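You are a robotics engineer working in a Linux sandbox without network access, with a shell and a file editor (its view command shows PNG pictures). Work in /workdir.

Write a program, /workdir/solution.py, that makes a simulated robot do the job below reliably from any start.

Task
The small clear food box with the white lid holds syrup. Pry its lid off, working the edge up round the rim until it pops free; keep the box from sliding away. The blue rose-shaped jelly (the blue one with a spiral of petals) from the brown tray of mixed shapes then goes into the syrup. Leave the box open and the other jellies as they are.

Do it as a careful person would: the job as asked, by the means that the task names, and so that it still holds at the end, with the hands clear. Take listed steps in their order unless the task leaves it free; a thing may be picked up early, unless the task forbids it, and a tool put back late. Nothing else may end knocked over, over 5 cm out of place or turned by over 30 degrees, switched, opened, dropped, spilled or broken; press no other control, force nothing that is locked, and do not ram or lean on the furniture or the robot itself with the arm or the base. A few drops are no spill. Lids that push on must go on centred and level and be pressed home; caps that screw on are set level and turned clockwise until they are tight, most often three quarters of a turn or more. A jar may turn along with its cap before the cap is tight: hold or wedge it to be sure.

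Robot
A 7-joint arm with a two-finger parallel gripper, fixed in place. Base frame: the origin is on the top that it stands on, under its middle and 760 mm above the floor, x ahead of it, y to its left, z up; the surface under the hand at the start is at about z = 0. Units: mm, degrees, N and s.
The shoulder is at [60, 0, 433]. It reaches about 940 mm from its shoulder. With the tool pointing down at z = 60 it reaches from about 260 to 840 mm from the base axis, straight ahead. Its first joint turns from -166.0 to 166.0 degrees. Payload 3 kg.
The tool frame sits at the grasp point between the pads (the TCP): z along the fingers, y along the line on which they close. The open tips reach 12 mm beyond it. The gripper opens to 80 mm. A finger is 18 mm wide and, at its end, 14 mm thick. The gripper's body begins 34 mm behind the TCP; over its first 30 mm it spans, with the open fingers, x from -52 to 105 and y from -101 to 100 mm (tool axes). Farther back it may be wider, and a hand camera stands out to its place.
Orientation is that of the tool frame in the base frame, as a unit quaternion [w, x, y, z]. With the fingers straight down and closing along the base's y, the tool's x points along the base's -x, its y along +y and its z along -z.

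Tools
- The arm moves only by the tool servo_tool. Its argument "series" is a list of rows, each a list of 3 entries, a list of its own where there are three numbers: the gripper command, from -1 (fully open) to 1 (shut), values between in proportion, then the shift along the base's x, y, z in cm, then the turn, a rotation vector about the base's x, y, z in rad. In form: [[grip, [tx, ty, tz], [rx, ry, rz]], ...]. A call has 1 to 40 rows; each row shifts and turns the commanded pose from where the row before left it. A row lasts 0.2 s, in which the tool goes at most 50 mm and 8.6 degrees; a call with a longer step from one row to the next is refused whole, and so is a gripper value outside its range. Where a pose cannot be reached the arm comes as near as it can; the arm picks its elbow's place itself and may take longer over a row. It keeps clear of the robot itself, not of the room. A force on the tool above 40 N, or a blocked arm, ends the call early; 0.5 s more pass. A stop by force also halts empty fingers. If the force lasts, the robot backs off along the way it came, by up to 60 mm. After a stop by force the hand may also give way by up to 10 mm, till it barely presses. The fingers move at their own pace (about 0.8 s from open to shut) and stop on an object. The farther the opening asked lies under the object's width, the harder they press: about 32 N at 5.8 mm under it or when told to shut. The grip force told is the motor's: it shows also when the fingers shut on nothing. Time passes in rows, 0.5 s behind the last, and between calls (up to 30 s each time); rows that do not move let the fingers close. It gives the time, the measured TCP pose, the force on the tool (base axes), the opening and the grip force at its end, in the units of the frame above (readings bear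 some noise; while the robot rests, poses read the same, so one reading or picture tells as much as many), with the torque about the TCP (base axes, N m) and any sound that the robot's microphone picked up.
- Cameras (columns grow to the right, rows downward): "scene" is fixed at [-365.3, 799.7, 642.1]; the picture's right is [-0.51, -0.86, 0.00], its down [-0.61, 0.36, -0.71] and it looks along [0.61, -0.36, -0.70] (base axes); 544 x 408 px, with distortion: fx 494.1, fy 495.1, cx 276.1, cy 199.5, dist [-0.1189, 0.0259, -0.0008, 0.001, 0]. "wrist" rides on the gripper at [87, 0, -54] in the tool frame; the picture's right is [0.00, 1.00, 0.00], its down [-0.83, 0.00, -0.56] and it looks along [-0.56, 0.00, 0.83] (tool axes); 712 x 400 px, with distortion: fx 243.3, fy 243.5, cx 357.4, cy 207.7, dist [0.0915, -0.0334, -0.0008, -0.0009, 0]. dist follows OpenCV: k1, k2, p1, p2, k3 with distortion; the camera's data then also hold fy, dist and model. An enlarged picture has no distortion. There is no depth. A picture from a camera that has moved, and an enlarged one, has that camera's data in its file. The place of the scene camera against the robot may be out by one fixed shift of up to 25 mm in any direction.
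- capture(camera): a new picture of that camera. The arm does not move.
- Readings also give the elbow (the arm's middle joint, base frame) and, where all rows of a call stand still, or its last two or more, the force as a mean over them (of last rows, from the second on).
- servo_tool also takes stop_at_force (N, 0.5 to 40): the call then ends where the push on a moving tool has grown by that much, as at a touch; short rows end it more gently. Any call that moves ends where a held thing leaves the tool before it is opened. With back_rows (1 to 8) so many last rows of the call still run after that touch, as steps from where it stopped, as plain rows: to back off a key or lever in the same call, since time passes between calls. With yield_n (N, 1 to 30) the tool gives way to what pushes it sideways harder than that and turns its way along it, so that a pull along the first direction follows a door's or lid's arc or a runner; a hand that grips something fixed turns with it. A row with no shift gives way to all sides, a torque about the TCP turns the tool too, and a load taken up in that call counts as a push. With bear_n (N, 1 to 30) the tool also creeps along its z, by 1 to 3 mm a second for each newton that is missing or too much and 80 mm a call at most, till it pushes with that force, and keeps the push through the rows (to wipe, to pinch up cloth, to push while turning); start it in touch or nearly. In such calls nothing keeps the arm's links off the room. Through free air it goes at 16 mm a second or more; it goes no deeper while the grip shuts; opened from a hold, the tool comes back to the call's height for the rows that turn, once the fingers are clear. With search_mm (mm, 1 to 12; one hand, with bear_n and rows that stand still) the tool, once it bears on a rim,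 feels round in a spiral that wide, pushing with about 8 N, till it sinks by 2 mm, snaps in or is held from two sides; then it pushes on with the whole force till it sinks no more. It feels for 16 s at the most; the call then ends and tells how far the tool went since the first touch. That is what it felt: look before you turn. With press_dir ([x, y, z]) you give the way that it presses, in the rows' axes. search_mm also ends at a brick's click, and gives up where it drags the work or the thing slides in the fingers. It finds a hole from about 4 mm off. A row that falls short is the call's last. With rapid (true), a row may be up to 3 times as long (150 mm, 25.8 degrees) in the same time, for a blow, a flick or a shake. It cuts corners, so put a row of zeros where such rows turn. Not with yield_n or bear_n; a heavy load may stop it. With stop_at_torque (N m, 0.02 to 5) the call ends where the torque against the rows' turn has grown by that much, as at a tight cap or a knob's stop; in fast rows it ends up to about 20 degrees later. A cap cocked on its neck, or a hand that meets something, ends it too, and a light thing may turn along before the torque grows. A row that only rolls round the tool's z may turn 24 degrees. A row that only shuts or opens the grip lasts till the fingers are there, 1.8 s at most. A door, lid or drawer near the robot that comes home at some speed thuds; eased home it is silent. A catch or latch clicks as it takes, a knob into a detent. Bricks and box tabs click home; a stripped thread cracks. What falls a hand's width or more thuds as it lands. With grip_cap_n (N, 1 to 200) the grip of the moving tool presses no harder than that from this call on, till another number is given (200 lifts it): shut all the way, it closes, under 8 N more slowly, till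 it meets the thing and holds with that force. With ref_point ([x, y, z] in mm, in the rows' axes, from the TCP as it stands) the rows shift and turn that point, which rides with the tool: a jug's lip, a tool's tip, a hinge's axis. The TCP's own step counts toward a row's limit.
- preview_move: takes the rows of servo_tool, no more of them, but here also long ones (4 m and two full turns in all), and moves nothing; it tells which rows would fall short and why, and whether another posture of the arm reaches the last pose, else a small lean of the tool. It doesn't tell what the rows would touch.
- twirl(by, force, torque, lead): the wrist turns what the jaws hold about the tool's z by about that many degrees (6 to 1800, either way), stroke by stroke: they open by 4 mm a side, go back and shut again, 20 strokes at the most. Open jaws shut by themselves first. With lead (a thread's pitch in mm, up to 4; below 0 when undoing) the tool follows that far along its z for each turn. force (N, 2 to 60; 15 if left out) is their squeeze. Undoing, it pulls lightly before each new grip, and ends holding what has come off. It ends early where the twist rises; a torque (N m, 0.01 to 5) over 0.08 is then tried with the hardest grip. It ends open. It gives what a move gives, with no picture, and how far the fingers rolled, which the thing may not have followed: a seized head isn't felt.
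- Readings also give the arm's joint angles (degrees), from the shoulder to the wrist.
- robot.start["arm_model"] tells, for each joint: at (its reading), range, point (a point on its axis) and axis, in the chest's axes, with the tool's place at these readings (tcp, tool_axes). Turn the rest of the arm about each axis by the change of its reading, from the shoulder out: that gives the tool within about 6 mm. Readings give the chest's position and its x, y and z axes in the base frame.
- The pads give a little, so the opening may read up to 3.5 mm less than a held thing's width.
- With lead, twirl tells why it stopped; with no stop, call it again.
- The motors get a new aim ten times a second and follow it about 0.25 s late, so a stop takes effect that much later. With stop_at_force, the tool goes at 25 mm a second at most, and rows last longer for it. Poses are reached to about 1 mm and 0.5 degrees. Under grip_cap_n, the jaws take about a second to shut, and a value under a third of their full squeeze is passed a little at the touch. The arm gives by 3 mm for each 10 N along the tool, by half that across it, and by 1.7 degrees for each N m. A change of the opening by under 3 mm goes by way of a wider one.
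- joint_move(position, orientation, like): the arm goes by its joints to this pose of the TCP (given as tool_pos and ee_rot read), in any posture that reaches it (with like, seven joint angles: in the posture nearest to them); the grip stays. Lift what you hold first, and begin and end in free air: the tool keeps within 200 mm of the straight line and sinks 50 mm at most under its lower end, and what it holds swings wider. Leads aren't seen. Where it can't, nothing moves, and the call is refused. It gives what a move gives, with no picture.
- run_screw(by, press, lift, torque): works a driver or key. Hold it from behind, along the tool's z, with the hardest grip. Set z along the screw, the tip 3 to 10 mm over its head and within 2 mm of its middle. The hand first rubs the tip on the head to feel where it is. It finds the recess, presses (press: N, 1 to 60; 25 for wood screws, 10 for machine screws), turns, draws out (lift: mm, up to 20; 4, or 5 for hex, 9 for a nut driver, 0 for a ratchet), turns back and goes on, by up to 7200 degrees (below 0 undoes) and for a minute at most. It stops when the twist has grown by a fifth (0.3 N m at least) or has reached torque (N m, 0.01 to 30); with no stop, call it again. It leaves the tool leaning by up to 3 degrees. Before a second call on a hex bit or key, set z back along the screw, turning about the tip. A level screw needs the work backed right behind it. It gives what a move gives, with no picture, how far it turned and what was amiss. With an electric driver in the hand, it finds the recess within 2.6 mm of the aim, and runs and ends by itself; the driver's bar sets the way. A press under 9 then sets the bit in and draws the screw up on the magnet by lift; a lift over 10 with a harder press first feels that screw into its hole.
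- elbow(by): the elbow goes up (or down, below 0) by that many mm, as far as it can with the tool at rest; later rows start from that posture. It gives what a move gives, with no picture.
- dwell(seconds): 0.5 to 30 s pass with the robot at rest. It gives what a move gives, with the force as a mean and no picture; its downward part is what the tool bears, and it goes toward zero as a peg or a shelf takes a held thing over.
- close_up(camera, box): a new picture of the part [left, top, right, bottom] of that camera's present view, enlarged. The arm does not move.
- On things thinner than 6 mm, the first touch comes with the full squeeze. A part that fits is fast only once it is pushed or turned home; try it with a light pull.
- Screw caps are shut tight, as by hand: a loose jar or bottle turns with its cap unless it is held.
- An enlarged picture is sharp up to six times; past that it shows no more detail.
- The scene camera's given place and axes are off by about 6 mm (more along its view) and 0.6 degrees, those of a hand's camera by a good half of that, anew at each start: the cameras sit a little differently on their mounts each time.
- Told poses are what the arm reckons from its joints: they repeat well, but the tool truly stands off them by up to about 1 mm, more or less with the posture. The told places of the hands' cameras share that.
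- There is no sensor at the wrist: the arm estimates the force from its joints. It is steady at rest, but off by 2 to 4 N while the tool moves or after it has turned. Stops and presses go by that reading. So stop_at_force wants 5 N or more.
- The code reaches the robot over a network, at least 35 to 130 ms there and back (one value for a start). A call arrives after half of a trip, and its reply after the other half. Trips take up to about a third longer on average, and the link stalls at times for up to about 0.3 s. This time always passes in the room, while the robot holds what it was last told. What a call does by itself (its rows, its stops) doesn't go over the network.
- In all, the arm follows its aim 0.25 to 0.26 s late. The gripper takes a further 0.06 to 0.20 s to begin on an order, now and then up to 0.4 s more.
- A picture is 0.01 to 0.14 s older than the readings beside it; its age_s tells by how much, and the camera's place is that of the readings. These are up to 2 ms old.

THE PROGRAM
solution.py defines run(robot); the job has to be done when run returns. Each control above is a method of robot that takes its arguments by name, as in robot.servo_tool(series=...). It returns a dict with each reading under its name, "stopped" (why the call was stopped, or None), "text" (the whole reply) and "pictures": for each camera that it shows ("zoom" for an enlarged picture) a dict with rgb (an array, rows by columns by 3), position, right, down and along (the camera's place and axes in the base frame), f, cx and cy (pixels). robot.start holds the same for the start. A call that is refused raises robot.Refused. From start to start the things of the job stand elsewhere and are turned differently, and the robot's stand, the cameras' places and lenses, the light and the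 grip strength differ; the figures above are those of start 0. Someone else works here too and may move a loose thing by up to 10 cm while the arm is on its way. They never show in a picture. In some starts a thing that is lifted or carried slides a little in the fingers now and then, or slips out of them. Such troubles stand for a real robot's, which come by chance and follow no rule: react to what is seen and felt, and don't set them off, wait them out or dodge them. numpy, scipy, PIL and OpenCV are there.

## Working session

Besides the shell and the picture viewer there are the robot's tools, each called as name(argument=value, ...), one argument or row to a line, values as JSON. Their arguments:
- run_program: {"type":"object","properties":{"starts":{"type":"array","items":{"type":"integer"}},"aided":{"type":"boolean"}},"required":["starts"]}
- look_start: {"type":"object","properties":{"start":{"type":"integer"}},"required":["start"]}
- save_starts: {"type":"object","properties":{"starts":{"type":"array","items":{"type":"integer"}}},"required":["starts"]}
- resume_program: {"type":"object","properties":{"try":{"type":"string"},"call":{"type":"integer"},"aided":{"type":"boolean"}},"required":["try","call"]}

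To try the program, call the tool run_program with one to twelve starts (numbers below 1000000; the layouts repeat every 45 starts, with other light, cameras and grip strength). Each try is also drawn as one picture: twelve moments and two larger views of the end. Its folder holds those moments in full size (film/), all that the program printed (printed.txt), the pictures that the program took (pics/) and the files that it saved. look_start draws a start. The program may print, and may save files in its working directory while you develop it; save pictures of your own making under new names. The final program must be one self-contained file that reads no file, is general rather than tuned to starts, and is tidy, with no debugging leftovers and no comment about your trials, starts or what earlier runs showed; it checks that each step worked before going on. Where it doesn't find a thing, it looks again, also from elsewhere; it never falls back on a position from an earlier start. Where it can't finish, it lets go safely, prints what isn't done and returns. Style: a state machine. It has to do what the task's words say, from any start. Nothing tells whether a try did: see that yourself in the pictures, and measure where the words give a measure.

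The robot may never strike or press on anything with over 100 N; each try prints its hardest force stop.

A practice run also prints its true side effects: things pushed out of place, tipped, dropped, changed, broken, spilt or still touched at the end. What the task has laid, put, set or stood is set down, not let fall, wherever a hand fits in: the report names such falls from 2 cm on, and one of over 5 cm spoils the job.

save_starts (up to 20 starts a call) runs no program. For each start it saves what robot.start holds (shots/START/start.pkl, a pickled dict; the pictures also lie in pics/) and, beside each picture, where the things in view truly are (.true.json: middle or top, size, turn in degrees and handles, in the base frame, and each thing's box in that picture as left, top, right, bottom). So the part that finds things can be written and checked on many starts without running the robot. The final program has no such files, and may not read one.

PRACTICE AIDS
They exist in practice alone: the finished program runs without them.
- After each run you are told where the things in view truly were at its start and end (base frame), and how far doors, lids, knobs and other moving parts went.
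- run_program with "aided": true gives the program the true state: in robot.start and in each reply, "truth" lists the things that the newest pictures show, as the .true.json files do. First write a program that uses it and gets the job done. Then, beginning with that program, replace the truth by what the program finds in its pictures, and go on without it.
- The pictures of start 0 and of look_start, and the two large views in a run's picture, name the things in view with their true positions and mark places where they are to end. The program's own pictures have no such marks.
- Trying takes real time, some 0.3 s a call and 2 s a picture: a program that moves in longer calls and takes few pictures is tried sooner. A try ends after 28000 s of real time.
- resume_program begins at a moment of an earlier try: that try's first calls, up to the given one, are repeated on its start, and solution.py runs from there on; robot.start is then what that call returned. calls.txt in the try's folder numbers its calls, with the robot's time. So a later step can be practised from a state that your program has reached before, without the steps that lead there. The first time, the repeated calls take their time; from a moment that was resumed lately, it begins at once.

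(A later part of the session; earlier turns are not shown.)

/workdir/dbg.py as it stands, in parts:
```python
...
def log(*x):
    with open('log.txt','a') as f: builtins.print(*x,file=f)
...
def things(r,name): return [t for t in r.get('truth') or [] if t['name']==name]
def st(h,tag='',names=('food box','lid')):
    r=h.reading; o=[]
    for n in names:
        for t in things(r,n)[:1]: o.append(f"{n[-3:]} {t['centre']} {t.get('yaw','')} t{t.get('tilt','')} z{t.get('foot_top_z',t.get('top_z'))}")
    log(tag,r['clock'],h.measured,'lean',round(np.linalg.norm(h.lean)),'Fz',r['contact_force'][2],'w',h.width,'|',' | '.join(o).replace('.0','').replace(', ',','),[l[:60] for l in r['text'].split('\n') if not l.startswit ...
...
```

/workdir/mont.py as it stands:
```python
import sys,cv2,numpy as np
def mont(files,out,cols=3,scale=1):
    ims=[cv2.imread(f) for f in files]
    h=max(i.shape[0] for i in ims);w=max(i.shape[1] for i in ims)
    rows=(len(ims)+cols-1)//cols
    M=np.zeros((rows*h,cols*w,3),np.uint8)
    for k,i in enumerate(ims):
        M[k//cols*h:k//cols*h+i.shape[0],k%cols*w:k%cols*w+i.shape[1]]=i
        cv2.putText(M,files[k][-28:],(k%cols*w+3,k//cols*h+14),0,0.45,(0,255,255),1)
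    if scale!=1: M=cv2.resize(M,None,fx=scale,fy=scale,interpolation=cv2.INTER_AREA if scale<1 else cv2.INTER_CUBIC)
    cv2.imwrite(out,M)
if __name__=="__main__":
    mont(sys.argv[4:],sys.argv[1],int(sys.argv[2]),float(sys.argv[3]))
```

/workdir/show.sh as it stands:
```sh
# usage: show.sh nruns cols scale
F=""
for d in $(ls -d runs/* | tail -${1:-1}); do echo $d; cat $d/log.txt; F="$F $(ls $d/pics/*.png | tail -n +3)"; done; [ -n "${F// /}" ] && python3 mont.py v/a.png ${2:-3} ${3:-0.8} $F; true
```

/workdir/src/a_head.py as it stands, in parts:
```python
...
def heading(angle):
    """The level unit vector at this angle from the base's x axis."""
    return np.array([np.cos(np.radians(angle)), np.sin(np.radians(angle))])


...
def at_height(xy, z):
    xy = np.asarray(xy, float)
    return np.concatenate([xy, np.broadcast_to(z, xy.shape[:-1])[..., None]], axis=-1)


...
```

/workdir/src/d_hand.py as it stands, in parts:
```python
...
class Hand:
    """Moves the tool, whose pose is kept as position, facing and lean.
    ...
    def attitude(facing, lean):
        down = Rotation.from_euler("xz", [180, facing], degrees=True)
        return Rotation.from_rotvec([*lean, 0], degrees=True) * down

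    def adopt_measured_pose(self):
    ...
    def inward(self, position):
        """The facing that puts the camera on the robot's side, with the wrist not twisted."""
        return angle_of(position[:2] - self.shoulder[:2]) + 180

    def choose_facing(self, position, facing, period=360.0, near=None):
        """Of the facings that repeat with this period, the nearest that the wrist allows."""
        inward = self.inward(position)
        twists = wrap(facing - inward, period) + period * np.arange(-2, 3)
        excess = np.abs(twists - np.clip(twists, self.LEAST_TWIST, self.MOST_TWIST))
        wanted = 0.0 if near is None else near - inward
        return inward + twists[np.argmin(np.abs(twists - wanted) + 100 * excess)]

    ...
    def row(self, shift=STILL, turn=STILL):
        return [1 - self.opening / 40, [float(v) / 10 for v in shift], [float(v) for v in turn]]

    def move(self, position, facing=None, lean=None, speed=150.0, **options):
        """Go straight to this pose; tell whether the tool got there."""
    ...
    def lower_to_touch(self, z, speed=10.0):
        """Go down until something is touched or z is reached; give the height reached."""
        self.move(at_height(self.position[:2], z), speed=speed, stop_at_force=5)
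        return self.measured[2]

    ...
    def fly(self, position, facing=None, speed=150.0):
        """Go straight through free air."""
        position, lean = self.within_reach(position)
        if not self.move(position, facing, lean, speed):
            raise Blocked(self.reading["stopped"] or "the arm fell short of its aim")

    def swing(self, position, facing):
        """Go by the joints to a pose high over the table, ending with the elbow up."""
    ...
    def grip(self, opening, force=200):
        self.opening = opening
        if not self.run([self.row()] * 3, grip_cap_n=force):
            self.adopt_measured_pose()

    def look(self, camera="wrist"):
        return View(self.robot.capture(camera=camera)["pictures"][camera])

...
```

run_program(
  starts=[6,3,5,8,17,23],
  aided=true,
)

```text
start 6: the program crashed; ended at 0 s after 1 calls; force stops 0; side effects: none; picture: runs/013_start6/film.png
truly, at the start (base frame, mm): food box middle [50.0, 552.0, 30.0], turned -90.0 degrees; rose jelly middle [308.0, 617.0, 13.0]; lid middle [50.0, 552.0, 59.0], turned -90.0 degrees
truly, at the end (base frame, mm): food box middle [50.0, 552.0, 30.0], turned -90.0 degrees; rose jelly middle [308.0, 617.0, 13.0]; lid middle [50.0, 552.0, 59.0], turned -90.0 degrees
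Traceback (most recent call last):
  File "solution.py", line 414, in run
    h.swing(at_height(lid.point(-90,0),330),f); st(h,'wide'); h.look()
    ~~~~~~~^^^^^^^^^^^^^^^^^^^^^^^^^^^^^^^^^^^
  File "solution.py", line 369, in swing
    self.reading = self.robot.joint_move(position=position.tolist(), orientation=[w, x, y, z], like=elbow_up)
                   ~~~~~~~~~~~~~~~~~~~~~^^^^^^^^^^^^^^^^^^^^^^^^^^^^^^^^^^^^^^^^^^^^^^^^^^^^^^^^^^^^^^^^^^^^^
Refused: it found no way there; nothing moved

start 3: the program ran to its end; ended at 61 s after 44 calls; force stops 0; side effects: none; picture: runs/013_start3/film.png
truly, at the start (base frame, mm): food box middle [679.0, 608.0, 30.0], turned -135.0 degrees; rose jelly middle [654.0, 219.0, 13.0]; dessert fork middle [465.0, 197.0, 7.0], turned -133.0 degrees; fork tray middle [482.0, 197.0, 8.0], turned -134.0 degrees; dessert fork middle [498.0, 198.0, 7.0], turned 47.0 degrees; rose jelly middle [622.0, 189.0, 13.0]; rose jelly middle [593.0, 159.0, 13.0]; leaf jelly middle [430.0, 65.0, 13.0]; flower jelly middle [651.0, 157.0, 12.0]; daisy jelly middle [621.0, 127.0, 12.0]; star jelly middle [682.0, 188.0, 13.0]; daisy jelly middle [708.0, 219.0, 12.0]; leaf jelly middle [478.0, 50.0, 13.0]; lid middle [679.0, 608.0, 59.0], turned -135.0 degrees
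truly, at the end (base frame, mm): food box middle [679.0, 608.0, 30.0], turned -135.0 degrees; rose jelly middle [658.0, 218.0, 13.0]; lid middle [576.0, 654.0, 13.0], turned -133.0 degrees; kitchen scale tare button middle [858.0, 577.0, 19.0], slid to -0.0 (shut 0.0, open 2.0); kitchen scale middle [958.0, 555.0, 9.0], turned -135.0 degrees; star jelly middle [682.0, 188.0, 13.0]; dessert fork middle [498.0, 198.0, 7.0], turned 47.0 degrees
truly, parts that move: kitchen scale tare button slides from 0 (shut) to 2 (open) mm: -0 at the start, -0 to -0 on the way, -0 at the end

start 5: the program ran to its end; ended at 66 s after 42 calls; force stops 0; side effects: none; picture: runs/013_start5/film.png
truly, at the start (base frame, mm): food box middle [0.0, 780.0, 30.0], turned -90.0 degrees; rose jelly middle [258.0, 467.0, 13.0]; dessert fork middle [162.0, 342.0, 7.0], turned 92.0 degrees; fork tray middle [151.0, 330.0, 8.0], turned -89.0 degrees; dessert fork middle [140.0, 318.0, 7.0], turned -88.0 degrees; rose jelly middle [256.0, 423.0, 13.0]; lid middle [0.0, 780.0, 59.0], turned -90.0 degrees; rose jelly middle [257.0, 382.0, 13.0]; daisy jelly middle [295.0, 505.0, 12.0]; star jelly middle [300.0, 465.0, 13.0]; flower jelly middle [299.0, 422.0, 12.0]; daisy jelly middle [299.0, 379.0, 12.0]; flower jelly middle [340.0, 513.0, 12.0]; heart jelly middle [342.0, 463.0, 12.0]; swirl jelly middle [342.0, 423.0, 14.0]; dahlia jelly middle [342.0, 381.0, 13.0]
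truly, at the end (base frame, mm): food box middle [0.0, 780.0, 30.0], turned -90.0 degrees; rose jelly middle [264.0, 473.0, 13.0]; lid middle [-102.0, 782.0, 13.0], turned -86.0 degrees; kitchen scale tare button middle [149.0, 865.0, 19.0], slid to -0.0 (shut 0.0, open 2.0); kitchen scale middle [235.0, 920.0, 9.0], turned -90.0 degrees; coin middle [335.0, 745.0, 1.0], turned -90.0 degrees; coin middle [345.0, 712.0, 1.0], turned -50.0 degrees; coin middle [340.0, 635.0, 1.0], turned -10.0 degrees; daisy jelly middle [295.0, 505.0, 12.0]; flower jelly middle [340.0, 513.0, 12.0]; star jelly middle [302.0, 466.0, 13.0]; rose jelly middle [256.0, 423.0, 13.0]
truly, parts that move: kitchen scale tare button slides from 0 (shut) to 2 (open) mm: -0 at the start, -0 to -0 on the way, -0 at the end

start 8: the program ran to its end; ended at 69 s after 43 calls; force stops 0; side effects: food box/cap on the floor; picture: runs/013_start8/film.png
truly, at the start (base frame, mm): food box middle [422.0, 540.0, 30.0], turned -135.0 degrees; rose jelly middle [618.0, 183.0, 13.0]; rose jelly middle [557.0, 124.0, 13.0]; daisy jelly middle [586.0, 92.0, 12.0]; rose jelly middle [586.0, 153.0, 13.0]; dessert fork middle [463.0, 162.0, 7.0], turned 47.0 degrees; flower jelly middle [616.0, 122.0, 12.0]; fork tray middle [446.0, 162.0, 8.0], turned -134.0 degrees; dahlia jelly middle [618.0, 63.0, 13.0]; leaf jelly middle [443.0, 14.0, 13.0]; blossom jelly middle [488.0, -8.0, 11.0]; dessert fork middle [430.0, 161.0, 7.0], turned -133.0 degrees; swirl jelly middle [647.0, 93.0, 14.0]; blossom jelly middle [539.0, -22.0, 11.0]; star jelly middle [647.0, 152.0, 13.0]; leaf jelly middle [395.0, 30.0, 13.0]
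truly, at the end (base frame, mm): food box middle [422.0, 539.0, 30.0], turned -135.0 degrees; rose jelly middle [625.0, 184.0, 13.0]; dessert fork middle [463.0, 162.0, 7.0], turned 47.0 degrees; fork tray middle [446.0, 162.0, 8.0], turned -134.0 degrees; dessert fork middle [430.0, 161.0, 7.0], turned -133.0 degrees; kitchen scale tare button middle [823.0, 542.0, 19.0], slid to -0.0 (shut 0.0, open 2.0); daisy jelly middle [673.0, 184.0, 12.0]
truly, parts that move: kitchen scale tare button slides from 0 (shut) to 2 (open) mm: -0 at the start, -0 to -0 on the way, -0 at the end

start 17: the program ran to its end; ended at 68 s after 45 calls; force stops 0; side effects: none; picture: runs/013_start17/film.png
truly, at the start (base frame, mm): food box middle [540.0, 540.0, 30.0], turned -135.0 degrees; rose jelly middle [512.0, 148.0, 13.0]; lid middle [540.0, 540.0, 59.0], turned -135.0 degrees; dessert fork middle [324.0, 126.0, 7.0], turned -133.0 degrees; fork tray middle [340.0, 126.0, 8.0], turned -134.0 degrees; dessert fork middle [357.0, 127.0, 7.0], turned 47.0 degrees
truly, at the end (base frame, mm): food box middle [537.0, 540.0, 30.0], turned -135.0 degrees; lid middle [461.0, 617.0, 13.0], turned -135.0 degrees; kitchen scale tare button middle [717.0, 506.0, 19.0], slid to -0.0 (shut 0.0, open 2.0); kitchen scale middle [817.0, 484.0, 9.0], turned -135.0 degrees; coin middle [764.0, 290.0, 1.0], turned -135.0 degrees; coin middle [747.0, 260.0, 1.0], turned -95.0 degrees; coin middle [689.0, 209.0, 1.0], turned -55.0 degrees; daisy jelly middle [566.0, 149.0, 12.0]; star jelly middle [541.0, 117.0, 13.0]; flower jelly middle [603.0, 122.0, 12.0]; rose jelly middle [480.0, 118.0, 13.0]
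truly, parts that move: kitchen scale tare button slides from 0 (shut) to 2 (open) mm: -0 at the start, -0 to -0 on the way, -0 at the end

start 23: the program ran to its end; ended at 63 s after 42 calls; force stops 0; side effects: none; picture: runs/013_start23/film.png
truly, at the start (base frame, mm): food box middle [91.0, 780.0, 30.0], turned -90.0 degrees; rose jelly middle [258.0, 667.0, 13.0]
truly, at the end (base frame, mm): food box middle [91.0, 780.0, 30.0], turned -90.0 degrees; lid middle [-18.0, 781.0, 13.0], turned -90.0 degrees; daisy jelly middle [295.0, 706.0, 12.0]; rose jelly middle [256.0, 623.0, 13.0]; star jelly middle [299.0, 665.0, 13.0]; dessert fork middle [162.0, 542.0, 7.0], turned 92.0 degrees; fork tray middle [151.0, 530.0, 8.0], turned -89.0 degrees; rose jelly middle [256.0, 582.0, 13.0]; flower jelly middle [299.0, 622.0, 12.0]; flower jelly middle [340.0, 713.0, 12.0]; dessert fork middle [140.0, 518.0, 7.0], turned -88.0 degrees; coin middle [340.0, 835.0, 1.0], turned -10.0 degrees; heart jelly middle [342.0, 663.0, 12.0]; daisy jelly middle [299.0, 580.0, 12.0]; swirl jelly middle [342.0, 624.0, 14.0]; dahlia jelly middle [382.0, 710.0, 13.0]
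truly, parts that move: kitchen scale tare button slides from 0 (shut) to 2 (open) mm: -0 at the start, -0 to -0 on the way, -0 at the end
```

```bash
cd /workdir; for d in runs/013*; do echo $d; grep -E "^(close|grip|pry|down|jtouch|jup|over|in|out)" $d/log.txt | cut -c1-170; done; cut -c1-75 runs/013_start6/moves.txt | awk 'NR%3==0'
```

```text
runs/013_start17
close 4.0 [512.2 512.4 170. ] lean 0 Fz -0.2 w 80.1 | box [540,540,30] -135 t0 z[0,61] | lid [540,540,59] -135 t0 z[51,68] 
grip 10.2 [510.  571.3  75.9] lean 0 Fz 3.0 w 10.9 | box [539,540,30] -135 t0 z[0,61] | lid [539,540,59] -135 t0 z[51,68] 
pry0 11.9 [509.7 571.7  76.2] lean 1 Fz -1.4 w 10.9 | box [539,540,30] -135 t0 z[0,61] | lid [539,540,60] -135 t0 z[51,68] 
pry1 13.1 [510.8 570.9  77.7] lean 1 Fz -0.6 w 10.9 | box [539,540,31] -135 t1 z[0,63] | lid [539,540,60] -135 t1 z[51,70] 
pry2 14.4 [510.2 569.7  78.7] lean 2 Fz -6.0 w 10.9 | box [538,540,32] -135 t2 z[-1,64] | lid [539,539,61] -135 t2 z[50,72] 
pry3 15.4 [509.  569.4  79.7] lean 1 Fz -3.3 w 10.9 | box [538,540,33] -135 t2 z[-1,66] | lid [538,539,62] -135 t2 z[50,73] 
pry4 17.1 [507.2 570.6  79.6] lean 2 Fz 1.0 w 10.9 | box [537,540,30] -135 t0 z[0,61] | lid [537,540,63] -135 t2 z[52,74] ['heard: pop']
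down 25.9 [432.4 647.7  31.4] lean 0 Fz -0.8 w 10.9 | box [537,540,30] -135 t0 z[0,61] | lid [461,617,15] -135 t3 z[2,28] ['stopped in row 12: the force on the tool chang
jtouch 47.4 [512.5 149.4  28.7] lean 0 Fz 0.1 w 45.1 | lly [512,148,13]  t z27 ['stopped in row 17: the force on the tool changed by as much ']
jup 53.2 [511.8 147.4  99.7] lean 0 Fz 0.7 w 29.6 | lly [512,147,82]  t z97 
over 57.9 [539.9 539.5 115.9] lean 0 Fz -1.5 w 29.6 | lly [540,539,98]  t z113 | box [537,540,30] -135 t0 z[0,61] 
in 62.9 [540.2 539.3  35.5] lean 0 Fz 0.1 w 29.6 | lly [540,538,18]  t z33 | box [537,540,30] -135 t0 z[0,61] 
out 67.9 [539.8 539.7 120.8] lean 0 Fz -0.8 w 42.7 | lly [540,538,14]  t z28 | box [537,540,30] -135 t0 z[0,61] 
runs/013_start23
close 5.2 [ 91.  739.7 170.6] lean 0 Fz 1.3 w 80.0 | box [91,780,30] -90 t0 z[0,61] | lid [91,780,59] -90 t0 z[51,68] 
grip 11.2 [ 47.8 737.7  76.5] lean 0 Fz 1.8 w 10.7 | box [91,780,30] -90 t0 z[0,61] | lid [91,780,59] -90 t0 z[51,68] 
pry0 12.2 [ 47.7 738.1  76.7] lean 1 Fz -0.8 w 10.7 | box [91,780,30] -90 t0 z[0,61] | lid [91,780,60] -90 t0 z[51,68] 
pry1 13.5 [ 48.5 738.4  79.5] lean 1 Fz 0.5 w 10.7 | box [91,780,30] -90 t0 z[0,61] | lid [91,781,62] -90 t1 z[52,71] ['heard: pop']
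down 22.4 [-60.6 738.8  35.3] lean 0 Fz 0.4 w 10.7 | box [91,780,30] -90 t0 z[0,61] | lid [-17,781,19] -90 t1 z[10,28] ['stopped in row 11: the force on the tool changed 
jtouch 43.9 [258.9 665.5  29.7] lean 0 Fz 5.5 w 44.7 | lly [258,666,13]  t z27 ['stopped in row 17: the force on the tool changed by as much ']
jup 49.7 [257.7 666.2  99.6] lean 0 Fz -1.1 w 32.7 | lly [259,666,82]  t z96 
over 52.4 [ 91.4 763.8 114.6] lean 0 Fz -1.3 w 32.6 | lly [92,763,97]  t z111 | box [91,780,30] -90 t0 z[0,61] 
in 57.4 [ 90.8 764.   34.4] lean 0 Fz 1.8 w 32.6 | lly [91,763,17]  t z31 | box [91,780,30] -90 t0 z[0,61] 
out 62.4 [ 90.8 763.9 119.8] lean 0 Fz 0.4 w 42.6 | lly [91,763,14]  t z28 | box [91,780,30] -90 t0 z[0,61] 
runs/013_start3
close 4.9 [651.  580.6 170.3] lean 12 Fz -1.4 w 80.0 | box [679,608,30] -135 t0 z[0,61] | lid [679,608,59] -135 t0 z[51,68] 
grip 10.5 [618.6 610.3  78.9] lean 19 Fz 0.9 w 10.8 | box [678,608,30] -136 t0 z[0,61] | lid [678,608,59] -136 t0 z[51,68] 
pry0 11.4 [619.2 609.8  79.6] lean 18 Fz -1.2 w 10.8 | box [679,608,31] -135 t0 z[0,61] | lid [679,608,60] -135 t0 z[51,68] 
pry1 12.6 [620.2 607.9  80.5] lean 19 Fz -2.4 w 10.8 | box [679,608,31] -135 t1 z[0,62] | lid [680,607,60] -135 t1 z[51,70] 
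pry2 13.5 [619.6 608.1  82. ] lean 20 Fz 0.3 w 10.8 | box [679,608,30] -135 t0 z[0,61] | lid [679,608,62] -135 t2 z[51,73] ['heard: pop']
down 23.6 [514.3 656.7  35.9] lean 19 Fz 2.1 w 10.8 | box [679,608,30] -135 t0 z[0,61] | lid [574,655,14] -135 t3 z[1,27] ['stopped in row 10: the force on the tool chang
jtouch 44.1 [656.  220.6  29.4] lean 0 Fz 1.6 w 44.5 | lly [654,219,13]  t z27 ['stopped in row 15: the force on the tool changed by as much ']
jup 49.0 [654.5 219.8  62. ] lean 0 Fz 1.0 w 18.0 | lly [658,218,13]  t z27 ['stopped in row 7: the held thing left the tool; the commande']
over 53.6 [667.7 597.2 115. ] lean 26 Fz 0.7 w 0.0 | lly [658,218,13]  t z27 | box [679,608,30] -135 t0 z[0,61] 
in 57.3 [668.5 596.8  69.1] lean 35 Fz 1.0 w 0.0 | lly [658,218,13]  t z27 | box [679,608,30] -135 t0 z[0,61] 
out 61.3 [668.5 597.2 120.2] lean 35 Fz -0.6 w 43.0 | lly [658,218,13]  t z27 | box [679,608,30] -135 t0 z[0,61] 
runs/013_start5
close 4.8 [  0.2 740.8 170.8] lean 0 Fz -4.3 w 79.9 | lid [0,780,59] -90 t0 z[51,68] 
grip 11.6 [-43.  738.4  76.2] lean 0 Fz -0.3 w 11.1 | box [0,780,30] -90 t0 z[0,61] | lid [0,780,59] -90 t0 z[51,68] 
pry0 12.7 [-43.  738.6  76.5] lean 1 Fz -2.5 w 11.1 | box [0,780,30] -90 t0 z[0,61] | lid [0,780,60] -90 t0 z[51,68] 
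pry1 13.9 [-42.2 739.   78.9] lean 1 Fz -0.4 w 11.1 | box [0,780,30] -90 t0 z[0,61] | lid [0,781,62] -90 t0 z[53,71] ['heard: pop']
down 23.1 [-151.9  739.1   33. ] lean 0 Fz 0.3 w 11.1 | box [0,780,30] -90 t0 z[0,61] | lid [-109,780,14] -90 t4 z[0,28] ['stopped in row 11: the force on the tool change
jtouch 44.6 [257.3 469.4  29.2] lean 0 Fz 0.8 w 44.8 | lly [258,467,13]  t z27 ['stopped in row 16: the force on the tool changed by as much ']
jup 50.5 [257.9 466.   98.8] lean 1 Fz -0.5 w 18.5 | lly [264,473,13]  t z27 ['stopped in row 12: the held thing left the tool; the command']
over 55.3 [  0.1 764.5 114.3] lean 0 Fz 0.8 w 0.0 | lly [264,473,13]  t z27 | box [0,780,30] -90 t0 z[0,61] 
in 60.5 [  0.2 765.4  35. ] lean 0 Fz 0.8 w 0.0 | lly [264,473,13]  t z27 | box [0,780,30] -90 t0 z[0,61] 
out 65.9 [  0.5 765.3 120.2] lean 0 Fz 0.7 w 42.5 | lly [264,473,13]  t z27 | box [0,780,30] -90 t0 z[0,61] 
runs/013_start6
runs/013_start8
close 4.2 [393.9 512.3 170. ] lean 0 Fz 1.8 w 80.0 | box [422,540,30] -135 t0 z[0,61] | lid [422,540,59] -135 t0 z[51,68] 
grip 10.5 [391.6 570.5  76.5] lean 0 Fz -0.3 w 10.9 | box [422,540,30] -135 t0 z[0,61] | lid [422,540,59] -135 t0 z[51,68] 
pry0 11.5 [391.7 571.1  76.7] lean 1 Fz -0.5 w 10.9 | box [422,540,30] -135 t0 z[0,61] | lid [422,540,60] -135 t0 z[51,68] 
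pry1 13.5 [392.9 570.   77.9] lean 1 Fz -3.1 w 10.9 | box [422,540,31] -135 t1 z[0,62] | lid [422,540,60] -135 t1 z[51,69] 
pry2 14.8 [392.1 569.2  81.2] lean 2 Fz -1.9 w 10.9 | box [422,540,30] -135 t0 z[0,61] | lid [422,539,63] -135 t1 z[53,74] ['heard: pop']
down 25.4 [315.6 647.1  21.5] lean 0 Fz 1.7 w 10.9 | box [422,539,30] -135 t0 z[0,61] | lid [346,616,4] -135 t0 z[-4,13] 
jtouch 47.3 [617.7 184.4  29.3] lean 0 Fz 1.5 w 45.0 | lly [618,183,13]  t z27 ['stopped in row 17: the force on the tool changed by as much ']
jup 52.6 [617.5 183.8  71.6] lean 0 Fz 0.3 w 18.2 | lly [625,184,13]  t z27 ['stopped in row 9: the held thing left the tool; the commande']
over 57.6 [421.8 540.5 115.8] lean 0 Fz -0.9 w 1.0 | lly [625,184,13]  t z27 | box [422,539,30] -135 t0 z[0,61] 
in 62.8 [421.9 541.   35.7] lean 0 Fz -0.1 w 1.0 | lly [625,184,13]  t z27 | box [422,539,30] -135 t0 z[0,61] 
out 68.4 [422.2 540.9 121.1] lean 0 Fz -0.8 w 43.4 | lly [625,184,13]  t z27 | box [422,539,30] -135 t0 z[0,61] grep: runs/013_start6/log.txt: No such file or directory
cut: runs/013_start6/moves.txt: No such file or directory
```

```bash
cd /workdir; cat > e3.py <<'E'
def run(robot):
    h=Hand(robot)
    b=things(robot.start,'food box')[0]; j=np.array(things(robot.start,'rose jelly')[0]['centre'][:2])
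    log(robot.start['joint angles'],robot.start['elbow'])
    if robot.start['elbow'][2]<700:
        h.fly(h.position,h.facing+60); log(h.reading['joint angles'],h.reading['elbow'])
        r=robot.elbow(by=150); log(r['text']); h.reading=r; h.adopt_measured_pose()
    fj=h.inward(j)
    h.swing(at_height(j+40*heading(fj),300),fj); h.look(); log(h.reading['joint angles'],h.reading['elbow'])
    N=('rose jelly',)
    g=h.choose_facing(j,b['yaw']+132.3,180,near=h.facing); h.opening=45
    h.fly(at_height(j,55),g); h.look()
    h.lower_to_touch(30.5); st(h,'jtouch',N)
    h.grip(33,3); st(h,'jgrip',N)
    j2=j+20*heading(b['yaw']+188)
    h.move(at_height(j2,31.5),speed=15); st(h,'slid',N)
    h.grip(45); st(h,'open',N)
    h.fly(at_height(j2,50),speed=40); st(h,'up',N)
    j2=np.array(things(h.reading,'rose jelly')[0]['centre'][:2])
    g=h.choose_facing(j,b['yaw']+90,180,near=h.facing); h.opening=49
    h.fly(at_height(j2,50),g); h.look()
    h.lower_to_touch(18); st(h,'jtouch',N)
    h.grip(0,3); st(h,'jgrip',N)
    h.move(at_height(j2,100),speed=30); st(h,'jup',N); h.look()
    c=np.array(b['centre'][:2])
    for k in range(1,4):
        if not h.move(at_height(j2+(c-j2)*k/4,100),speed=100): st(h,'lost',N); break
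        st(h,'carry',N)
    h.look()
    h.move(at_height(j2,100),speed=100); st(h,'back',N)
    h.move(at_height(j2,20),speed=40); st(h,'down',N)
    for f in (5,8,12):
        h.grip(0,f); st(h,f'f{f}',N)
    h.grip(49); h.fly(at_height(j2,100)); h.look()
E
cat src/a_head.py src/b_see.py src/d_hand.py dbg.py e3.py > solution.py
```

```text
(no output)
```

run_program(
  starts=[6,3,5,8],
  aided=true,
)

```text
start 6: the program crashed; ended at 4 s after 3 calls; force stops 0; side effects: none; picture: runs/014_start6/film.png
truly, at the start (base frame, mm): food box middle [50.0, 552.0, 30.0], turned -90.0 degrees; rose jelly middle [308.0, 617.0, 13.0]; lid middle [50.0, 552.0, 59.0], turned -90.0 degrees
truly, at the end (base frame, mm): food box middle [50.0, 552.0, 30.0], turned -90.0 degrees; rose jelly middle [308.0, 617.0, 13.0]; lid middle [50.0, 552.0, 59.0], turned -90.0 degrees
Traceback (most recent call last):
  File "solution.py", line 418, in run
    h.swing(at_height(j+40*heading(fj),300),fj); h.look(); log(h.reading['joint angles'],h.reading['elbow'])
    ~~~~~~~^^^^^^^^^^^^^^^^^^^^^^^^^^^^^^^^^^^^
  File "solution.py", line 369, in swing
    self.reading = self.robot.joint_move(position=position.tolist(), orientation=[w, x, y, z], like=elbow_up)
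                   ~~~~~~~~~~~~~~~~~~~~~^^^^^^^^^^^^^^^^^^^^^^^^^^^^^^^^^^^^^^^^^^^^^^^^^^^^^^^^^^^^^^^^^^^^^
Refused: it found no way there; nothing moved

start 3: the program ran to its end; ended at 43 s after 27 calls; force stops 0; side effects: none; picture: runs/014_start3/film.png
truly, at the start (base frame, mm): food box middle [679.0, 608.0, 30.0], turned -135.0 degrees; rose jelly middle [654.0, 219.0, 13.0]; dessert fork middle [465.0, 197.0, 7.0], turned -133.0 degrees; fork tray middle [482.0, 197.0, 8.0], turned -134.0 degrees; dessert fork middle [498.0, 198.0, 7.0], turned 47.0 degrees; rose jelly middle [622.0, 189.0, 13.0]; rose jelly middle [593.0, 159.0, 13.0]; leaf jelly middle [430.0, 65.0, 13.0]; flower jelly middle [651.0, 157.0, 12.0]; daisy jelly middle [621.0, 127.0, 12.0]; star jelly middle [682.0, 188.0, 13.0]; daisy jelly middle [708.0, 219.0, 12.0]; leaf jelly middle [478.0, 50.0, 13.0]; lid middle [679.0, 608.0, 59.0], turned -135.0 degrees
truly, at the end (base frame, mm): food box middle [679.0, 608.0, 30.0], turned -135.0 degrees; rose jelly middle [661.0, 228.0, 13.0]; star jelly middle [683.0, 187.0, 13.0]; daisy jelly middle [708.0, 219.0, 12.0]; rose jelly middle [620.0, 184.0, 13.0]; flower jelly middle [651.0, 157.0, 12.0]; heart jelly middle [711.0, 156.0, 12.0]; flower jelly middle [745.0, 193.0, 12.0]; rose jelly middle [591.0, 157.0, 13.0]; swirl jelly middle [682.0, 128.0, 14.0]; daisy jelly middle [621.0, 127.0, 12.0]; flower tray middle [720.0, 129.0, 9.0], turned -134.0 degrees; star jelly middle [742.0, 128.0, 13.0]; dahlia jelly middle [772.0, 160.0, 13.0]; dahlia jelly middle [653.0, 98.0, 13.0]; flower jelly middle [712.0, 97.0, 12.0]
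truly, parts that move: kitchen scale tare button slides from 0 (shut) to 2 (open) mm: -0 at the start, -0 to -0 on the way, -0 at the end

start 5: the program ran to its end; ended at 46 s after 27 calls; force stops 0; side effects: none; picture: runs/014_start5/film.png
truly, at the start (base frame, mm): food box middle [0.0, 780.0, 30.0], turned -90.0 degrees; rose jelly middle [258.0, 467.0, 13.0]; dessert fork middle [162.0, 342.0, 7.0], turned 92.0 degrees; fork tray middle [151.0, 330.0, 8.0], turned -89.0 degrees; dessert fork middle [140.0, 318.0, 7.0], turned -88.0 degrees; rose jelly middle [256.0, 423.0, 13.0]; lid middle [0.0, 780.0, 59.0], turned -90.0 degrees; rose jelly middle [257.0, 382.0, 13.0]; daisy jelly middle [295.0, 505.0, 12.0]; star jelly middle [300.0, 465.0, 13.0]; flower jelly middle [299.0, 422.0, 12.0]; daisy jelly middle [299.0, 379.0, 12.0]; flower jelly middle [340.0, 513.0, 12.0]; heart jelly middle [342.0, 463.0, 12.0]; swirl jelly middle [342.0, 423.0, 14.0]; dahlia jelly middle [342.0, 381.0, 13.0]
truly, at the end (base frame, mm): rose jelly middle [257.0, 485.0, 14.0]; daisy jelly middle [295.0, 505.0, 12.0]; star jelly middle [302.0, 464.0, 13.0]; rose jelly middle [256.0, 423.0, 13.0]; flower jelly middle [299.0, 422.0, 12.0]; flower jelly middle [340.0, 513.0, 12.0]; heart jelly middle [342.0, 463.0, 12.0]; rose jelly middle [257.0, 382.0, 13.0]; swirl jelly middle [342.0, 423.0, 14.0]; daisy jelly middle [299.0, 379.0, 12.0]; flower tray middle [368.0, 451.0, 9.0], turned -89.0 degrees; dahlia jelly middle [382.0, 509.0, 13.0]; star jelly middle [384.0, 465.0, 13.0]; dahlia jelly middle [342.0, 381.0, 13.0]; flower jelly middle [385.0, 422.0, 12.0]; ring jelly middle [384.0, 380.0, 14.0]
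truly, parts that move: kitchen scale tare button slides from 0 (shut) to 2 (open) mm: -0 at the start, -0 to -0 on the way, -0 at the end

start 8: the program ran to its end; ended at 46 s after 27 calls; force stops 0; side effects: none; picture: runs/014_start8/film.png
truly, at the start (base frame, mm): food box middle [422.0, 540.0, 30.0], turned -135.0 degrees; rose jelly middle [618.0, 183.0, 13.0]; rose jelly middle [557.0, 124.0, 13.0]; daisy jelly middle [586.0, 92.0, 12.0]; rose jelly middle [586.0, 153.0, 13.0]; dessert fork middle [463.0, 162.0, 7.0], turned 47.0 degrees; flower jelly middle [616.0, 122.0, 12.0]; fork tray middle [446.0, 162.0, 8.0], turned -134.0 degrees; dahlia jelly middle [618.0, 63.0, 13.0]; leaf jelly middle [443.0, 14.0, 13.0]; blossom jelly middle [488.0, -8.0, 11.0]; dessert fork middle [430.0, 161.0, 7.0], turned -133.0 degrees; swirl jelly middle [647.0, 93.0, 14.0]; blossom jelly middle [539.0, -22.0, 11.0]; star jelly middle [647.0, 152.0, 13.0]; leaf jelly middle [395.0, 30.0, 13.0]
truly, at the end (base frame, mm): food box middle [422.0, 540.0, 30.0], turned -135.0 degrees; rose jelly middle [631.0, 197.0, 13.0]; daisy jelly middle [672.0, 184.0, 12.0]; star jelly middle [649.0, 149.0, 13.0]; rose jelly middle [586.0, 153.0, 13.0]; flower jelly middle [616.0, 122.0, 12.0]; flower jelly middle [709.0, 157.0, 12.0]; heart jelly middle [675.0, 121.0, 12.0]; rose jelly middle [557.0, 124.0, 13.0]; swirl jelly middle [647.0, 93.0, 14.0]; daisy jelly middle [586.0, 92.0, 12.0]; flower tray middle [685.0, 94.0, 9.0], turned -134.0 degrees; dahlia jelly middle [737.0, 125.0, 13.0]; star jelly middle [706.0, 93.0, 13.0]; dahlia jelly middle [618.0, 63.0, 13.0]; flower jelly middle [677.0, 62.0, 12.0]
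truly, parts that move: kitchen scale tare button slides from 0 (shut) to 2 (open) mm: -0 at the start, -0 to -0 on the way, -0 at the end
```

```bash
cd /workdir; bash show.sh 4 6 0.4 | cut -c1-150
```

```text
runs/014_start3
[42.3, 1.6, 0.8, 131.9, 0.0, 46.4, 43.1] [127.0, 62.1, 746.9]
[26.1, 16.9, -6.1, 116.8, 2.6, 46.5, -1.8] [217.0, 66.8, 712.0]
jtouch 7.7 [653.5 219.6  30.5] lean 0 Fz -0.5 w 45.0 | lly [654,219,13]  t z27 
jgrip 9.9 [653.5 219.6  30.9] lean 0 Fz 0.7 w 33.2 | lly [654,218,13]  t z28 
slid 11.6 [661.4 229.9  31.3] lean 0 Fz -1.2 w 33.0 | lly [661,229,13]  t z28 ['stopped in row 6: the held thing left the tool; the commande']
open 12.9 [661.4 229.9  31.2] lean 0 Fz -1.7 w 45.0 | lly [662,229,13]  t z27 
up 14.1 [665.9 234.9  49.8] lean 0 Fz -2.4 w 45.0 | lly [662,229,13]  t z27 
jtouch 19.9 [661.2 228.8  17.1] lean 0 Fz -1.0 w 49.0 | lly [661,228,13]  t z27 
jgrip 22.2 [661.2 228.9  16.9] lean 0 Fz -1.0 w 35.0 | lly [661,228,14]  t z28 
jup 25.6 [661.2 229.  100.1] lean 0 Fz -1.3 w 35.0 | lly [661,228,97]  t z111 
carry 27.2 [665.7 323.4 100.2] lean 0 Fz -1.4 w 35.0 | lly [666,322,97]  t z111 
carry 28.8 [669.6 417.7  99.3] lean 0 Fz -1.8 w 35.0 | lly [670,417,96]  t z110 
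lost 30.3 [673.9 508.1 100.8] lean 0 Fz -1.0 w 35.0 | lly [674,507,98]  t z112 ['out of reach, approached as far as the arm can: row 5 (row 5']
back 33.9 [661.6 228.8  99.1] lean 0 Fz 0.0 w 35.0 | lly [661,228,96]  t z110 
down 36.6 [661.6 229.7  18.3] lean 0 Fz -1.4 w 35.0 | lly [661,228,15]  t z29 
f5 37.8 [661.5 229.6  18.1] lean 0 Fz -1.2 w 32.5 | lly [662,228,15]  t z30 
f8 38.9 [661.5 229.6  17.9] lean 0 Fz -1.2 w 31.0 | lly [662,228,15]  t z30 
f12 40.0 [661.1 228.7  18.7] lean 0 Fz -1.5 w 28.0 | lly [661,228,16]  t z31 
runs/014_start5
[91.6, 3.1, 0.0, 136.2, 0.0, 40.7, 91.6] [57.0, 98.8, 744.0]
[76.1, -1.9, -9.1, 142.5, -0.1, 39.4, 0.3] [90.1, 65.0, 751.9]
jtouch 8.9 [257.7 467.1  30.3] lean 0 Fz -1.1 w 45.1 | lly [258,467,13]  t z27 
jgrip 11.5 [257.6 467.1  30.6] lean 0 Fz -0.4 w 33.7 | lly [258,466,13]  t z28 
slid 13.5 [254.7 486.7  30.9] lean 0 Fz -0.2 w 33.7 | lly [255,486,13]  t z28 
open 15.0 [254.7 486.7  30.8] lean 0 Fz -0.8 w 44.8 | lly [256,485,13]  t z27 
up 16.2 [255.2 486.5  49.5] lean 0 Fz -1.1 w 44.8 | lly [256,485,13]  t z27 
jtouch 22.2 [255.7 484.8  17.4] lean 0 Fz 1.7 w 48.8 | lly [256,485,13]  t z27 
jgrip 24.6 [255.8 484.8  17.3] lean 0 Fz 1.6 w 35.5 | lly [256,484,14]  t z28 
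jup 28.1 [255.1 484.9 100.1] lean 0 Fz 0.3 w 35.5 | lly [256,484,97]  t z111 
carry 29.8 [191.6 558.9  99.7] lean 0 Fz -0.5 w 35.5 | lly [192,559,96]  t z110 
carry 31.5 [127.1 633.3  99.6] lean 0 Fz 0.7 w 35.5 | lly [128,633,96]  t z110 
carry 33.1 [ 62.9 707.  100.4] lean 0 Fz 1.1 w 35.5 | lly [64,707,97]  t z111 
back 36.9 [255.2 484.8  99.9] lean 0 Fz -0.6 w 35.5 | lly [256,485,96]  t z111 
down 39.7 [255.5 485.2  20.1] lean 0 Fz 0.8 w 35.5 | lly [257,485,17]  t z31 
f5 40.9 [255.5 485.1  19.9] lean 0 Fz 0.7 w 34.0 | lly [256,485,17]  t z31 
f8 42.1 [255.5 485.1  19.6] lean 0 Fz 0.7 w 30.3 | lly [256,485,17]  t z31 
f12 43.4 [255.8 485.1  19.4] lean 0 Fz 1.0 w 26.6 | lly [257,485,17]  t z32 
runs/014_start6
[12.5, -46.6, 96.7, 111.2, 49.8, 70.9, 91.0] [-187.9, 29.0, 642.9]
[12.4, -46.7, 96.7, 111.2, 50.0, 71.1, 30.5] [-187.9, 29.0, 642.9]
clock: 3.3
tool_pos: [-259.4, 496.1, 360.5]
ee_rot: [-0.001, -0.501, 0.866, 0.0]
contact_force: [1.6, -1.0, -1.9]
ft_torque: [0.06, -0.1, -0.2]
gripper_width: 79.9
gripper_force: 0.0
joint angles: [12.5, -46.7, 96.6, 111.2, 50.0, 71.1, 30.7]
elbow: [-189.0, 29.0, 642.9]
out of reach, approached as far as the arm can: row 1
chest position: [-0.1, -0.1, 432.9]
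chest axes: [[1.0, 0.0, 0.0], [0.0, 1.0, 0.0], [0.0, 0.0, 1.0]]
runs/014_start8
[10.6, -8.8, 2.8, 139.3, 0.6, 49.4, 13.0] [91.9, 10.0, 758.0]
[19.7, 9.9, -1.5, 126.8, 0.5, 43.1, -0.3] [189.2, 44.2, 730.0]
jtouch 7.3 [618.2 182.   30.3] lean 0 Fz -0.6 w 45.0 | lly [618,183,13]  t z27 
jgrip 9.6 [618.  182.   31.5] lean 0 Fz 0.2 w 32.3 | lly [618,181,13]  t z28 ['stopped in row 3: the held thing left the tool; the commande']
slid 11.6 [630.5 199.   31.3] lean 0 Fz 1.2 w 33.4 | lly [631,198,13]  t z27 
open 13.0 [630.4 198.9  31.2] lean 0 Fz 0.2 w 45.4 | lly [631,198,13]  t z27 
up 14.3 [629.8 199.2  49.6] lean 0 Fz -1.0 w 45.4 | lly [631,198,13]  t z27 
jtouch 20.3 [631.2 197.9  17.9] lean 0 Fz 2.4 w 49.4 | lly [631,198,13]  t z27 
jgrip 22.6 [631.1 197.8  17.7] lean 0 Fz 2.2 w 35.5 | lly [631,197,14]  t z28 
jup 26.0 [631.1 197.7  99.8] lean 0 Fz 1.5 w 35.5 | lly [630,197,96]  t z110 
carry 28.1 [578.6 283.3 100.2] lean 0 Fz 0.8 w 35.5 | lly [578,283,96]  t z110 
carry 29.9 [526.6 368.6  99.9] lean 0 Fz 1.7 w 35.5 | lly [526,368,96]  t z110 
carry 31.8 [474.4 453.7  99.9] lean 0 Fz 0.6 w 35.5 | lly [474,453,96]  t z110 
back 35.8 [631.5 198.  100.3] lean 0 Fz 1.8 w 35.5 | lly [631,198,96]  t z110 
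down 38.6 [631.4 197.1  20.1] lean 0 Fz 1.4 w 35.5 | lly [631,197,16]  t z30 
f5 40.4 [631.2 197.1  19.6] lean 0 Fz 0.9 w 33.1 | lly [631,197,16]  t z30 
f8 41.6 [631.2 197.3  19.4] lean 0 Fz 0.8 w 29.8 | lly [631,197,16]  t z31 
f12 42.9 [632.  197.4  19.7] lean 0 Fz 0.8 w 27.5 | lly [632,197,17]  t z32 
```

View /workdir/v/a.png

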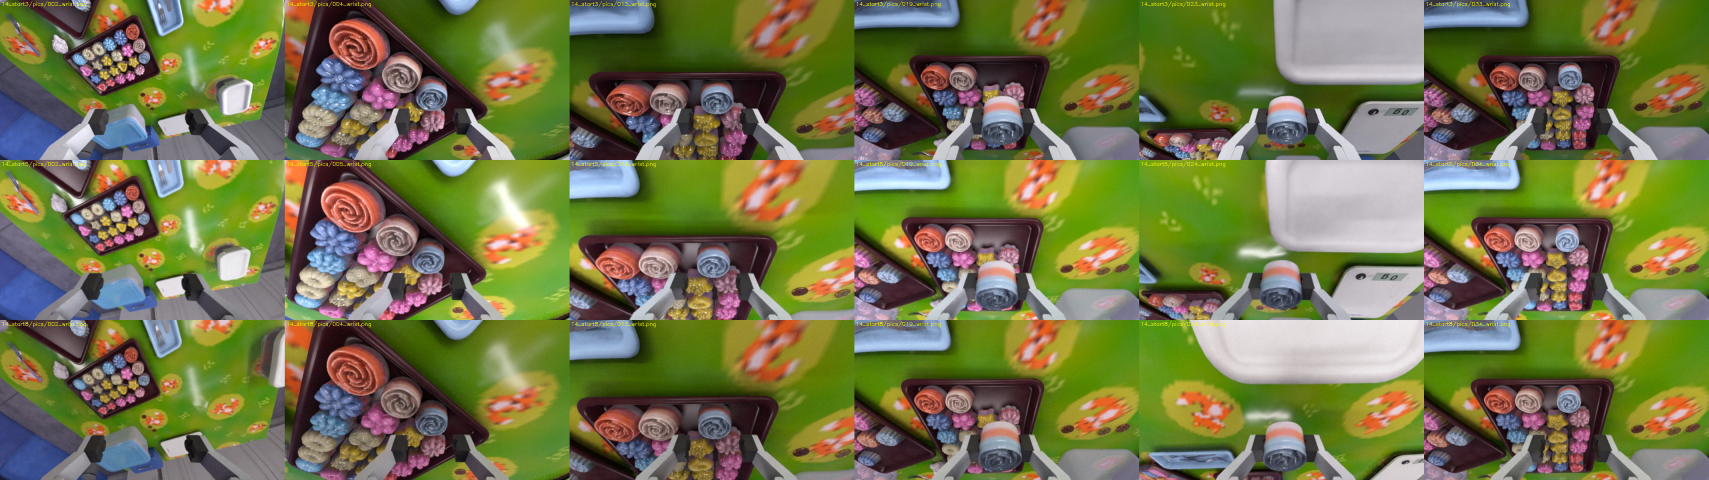

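```bash
cd /workdir; cat > e4.py <<'E'
def run(robot):
    h=Hand(robot)
    p0=h.position.copy(); f0=h.facing
    h.move(p0,f0-0.1); log(h.reading['text'])
    def pv(d,rv=(0,0,0)):
        r=robot.preview_move(series=[h.row(d,np.radians(rv))]); log(d,rv,r['text'][:400])
    pv([300,0,0]); pv([300,150,0]); pv([0,0,300]); pv([0,200,0])
    for p,f in (([50,500,330],None),([50,600,330],None),(p0,270)):
        x,y,z,w=h.attitude(f or h.facing,[0,0]).as_quat().tolist()
        try:
            r=robot.joint_move(position=list(map(float,p)),orientation=[w,x,y,z]); log(r['text']); h.reading=r; h.adopt_measured_pose(); break
        except robot.Refused as e: log('refused',e)
    h.look(); h.look('scene')
E
cat src/a_head.py src/b_see.py src/d_hand.py dbg.py e4.py > solution.py
python3 mont.py v/b.png 5 0.62 shots/{9,10,12,13,14,15,16,17,18,19,20,21,22,23,24,25,26,27,28,29}/pics/000_scene.png;  python3 mont.py v/c.png 2 0.8 shots/{6,28}/pics/000_wrist.png
```

```text
(no output)
```

run_program(
  starts=[6],
  aided=true,
)

```text
start 6: the program ran to its end; ended at 5 s after 10 calls; force stops 0; side effects: none; picture: runs/015_start6/film.png
truly, at the start (base frame, mm): food box middle [50.0, 552.0, 30.0], turned -90.0 degrees; rose jelly middle [308.0, 617.0, 13.0]; lid middle [50.0, 552.0, 59.0], turned -90.0 degrees
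truly, at the end (base frame, mm): food box middle [50.0, 552.0, 30.0], turned -90.0 degrees; rose jelly middle [308.0, 617.0, 13.0]; lid middle [50.0, 552.0, 59.0], turned -90.0 degrees
```

```bash
cd /workdir; bash show.sh 1 2 0.8 | grep -v -E "^(chest|gripper|ft_|contact)"
```

```text
runs/015_start6
clock: 0.8
tool_pos: [-259.5, 496.1, 360.6]
ee_rot: [0.0, 0.0, 1.0, 0.0]
joint angles: [12.5, -46.6, 96.7, 111.2, 49.8, 70.9, 91.0]
elbow: [-187.9, 29.0, 642.9]
joints allow a turn about the tool's z of: [30.0, 0.0]
[300, 0, 0] (0, 0, 0) would fall short: row 1 (row 1: the arm would meet the robot's body; short by 5.0 mm and 0.0 degrees; another posture of the arm reaches the last pose)
[300, 150, 0] (0, 0, 0) would fall short: row 1 (row 1: the arm would meet the robot's body; short by 168.0 mm and 0.0 degrees; another posture of the arm reaches the last pose)
[0, 0, 300] (0, 0, 0) would fall short: row 1 (row 1: the arm would meet the robot's body; short by 27.0 mm and 0.0 degrees; no clear posture reaches the last pose from here; it does with the tool turned by [0.0, 15.0, 0.0] degrees about the base axes)
[0, 200, 0] (0, 0, 0) would fall short: row 1 (row 1: the arm would meet the robot's body; short by 113.0 mm and 0.0 degrees; another posture of the arm reaches the last pose)
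refused it found no way there; nothing moved
refused it found no way there; nothing moved
clock: 4.8
tool_pos: [-259.7, 496.5, 360.5]
ee_rot: [0.001, -0.706, 0.708, 0.0]
joint angles: [13.0, -60.3, 89.4, 109.8, 61.5, 80.7, -4.5]
elbow: [-226.0, 19.1, 590.0]
```

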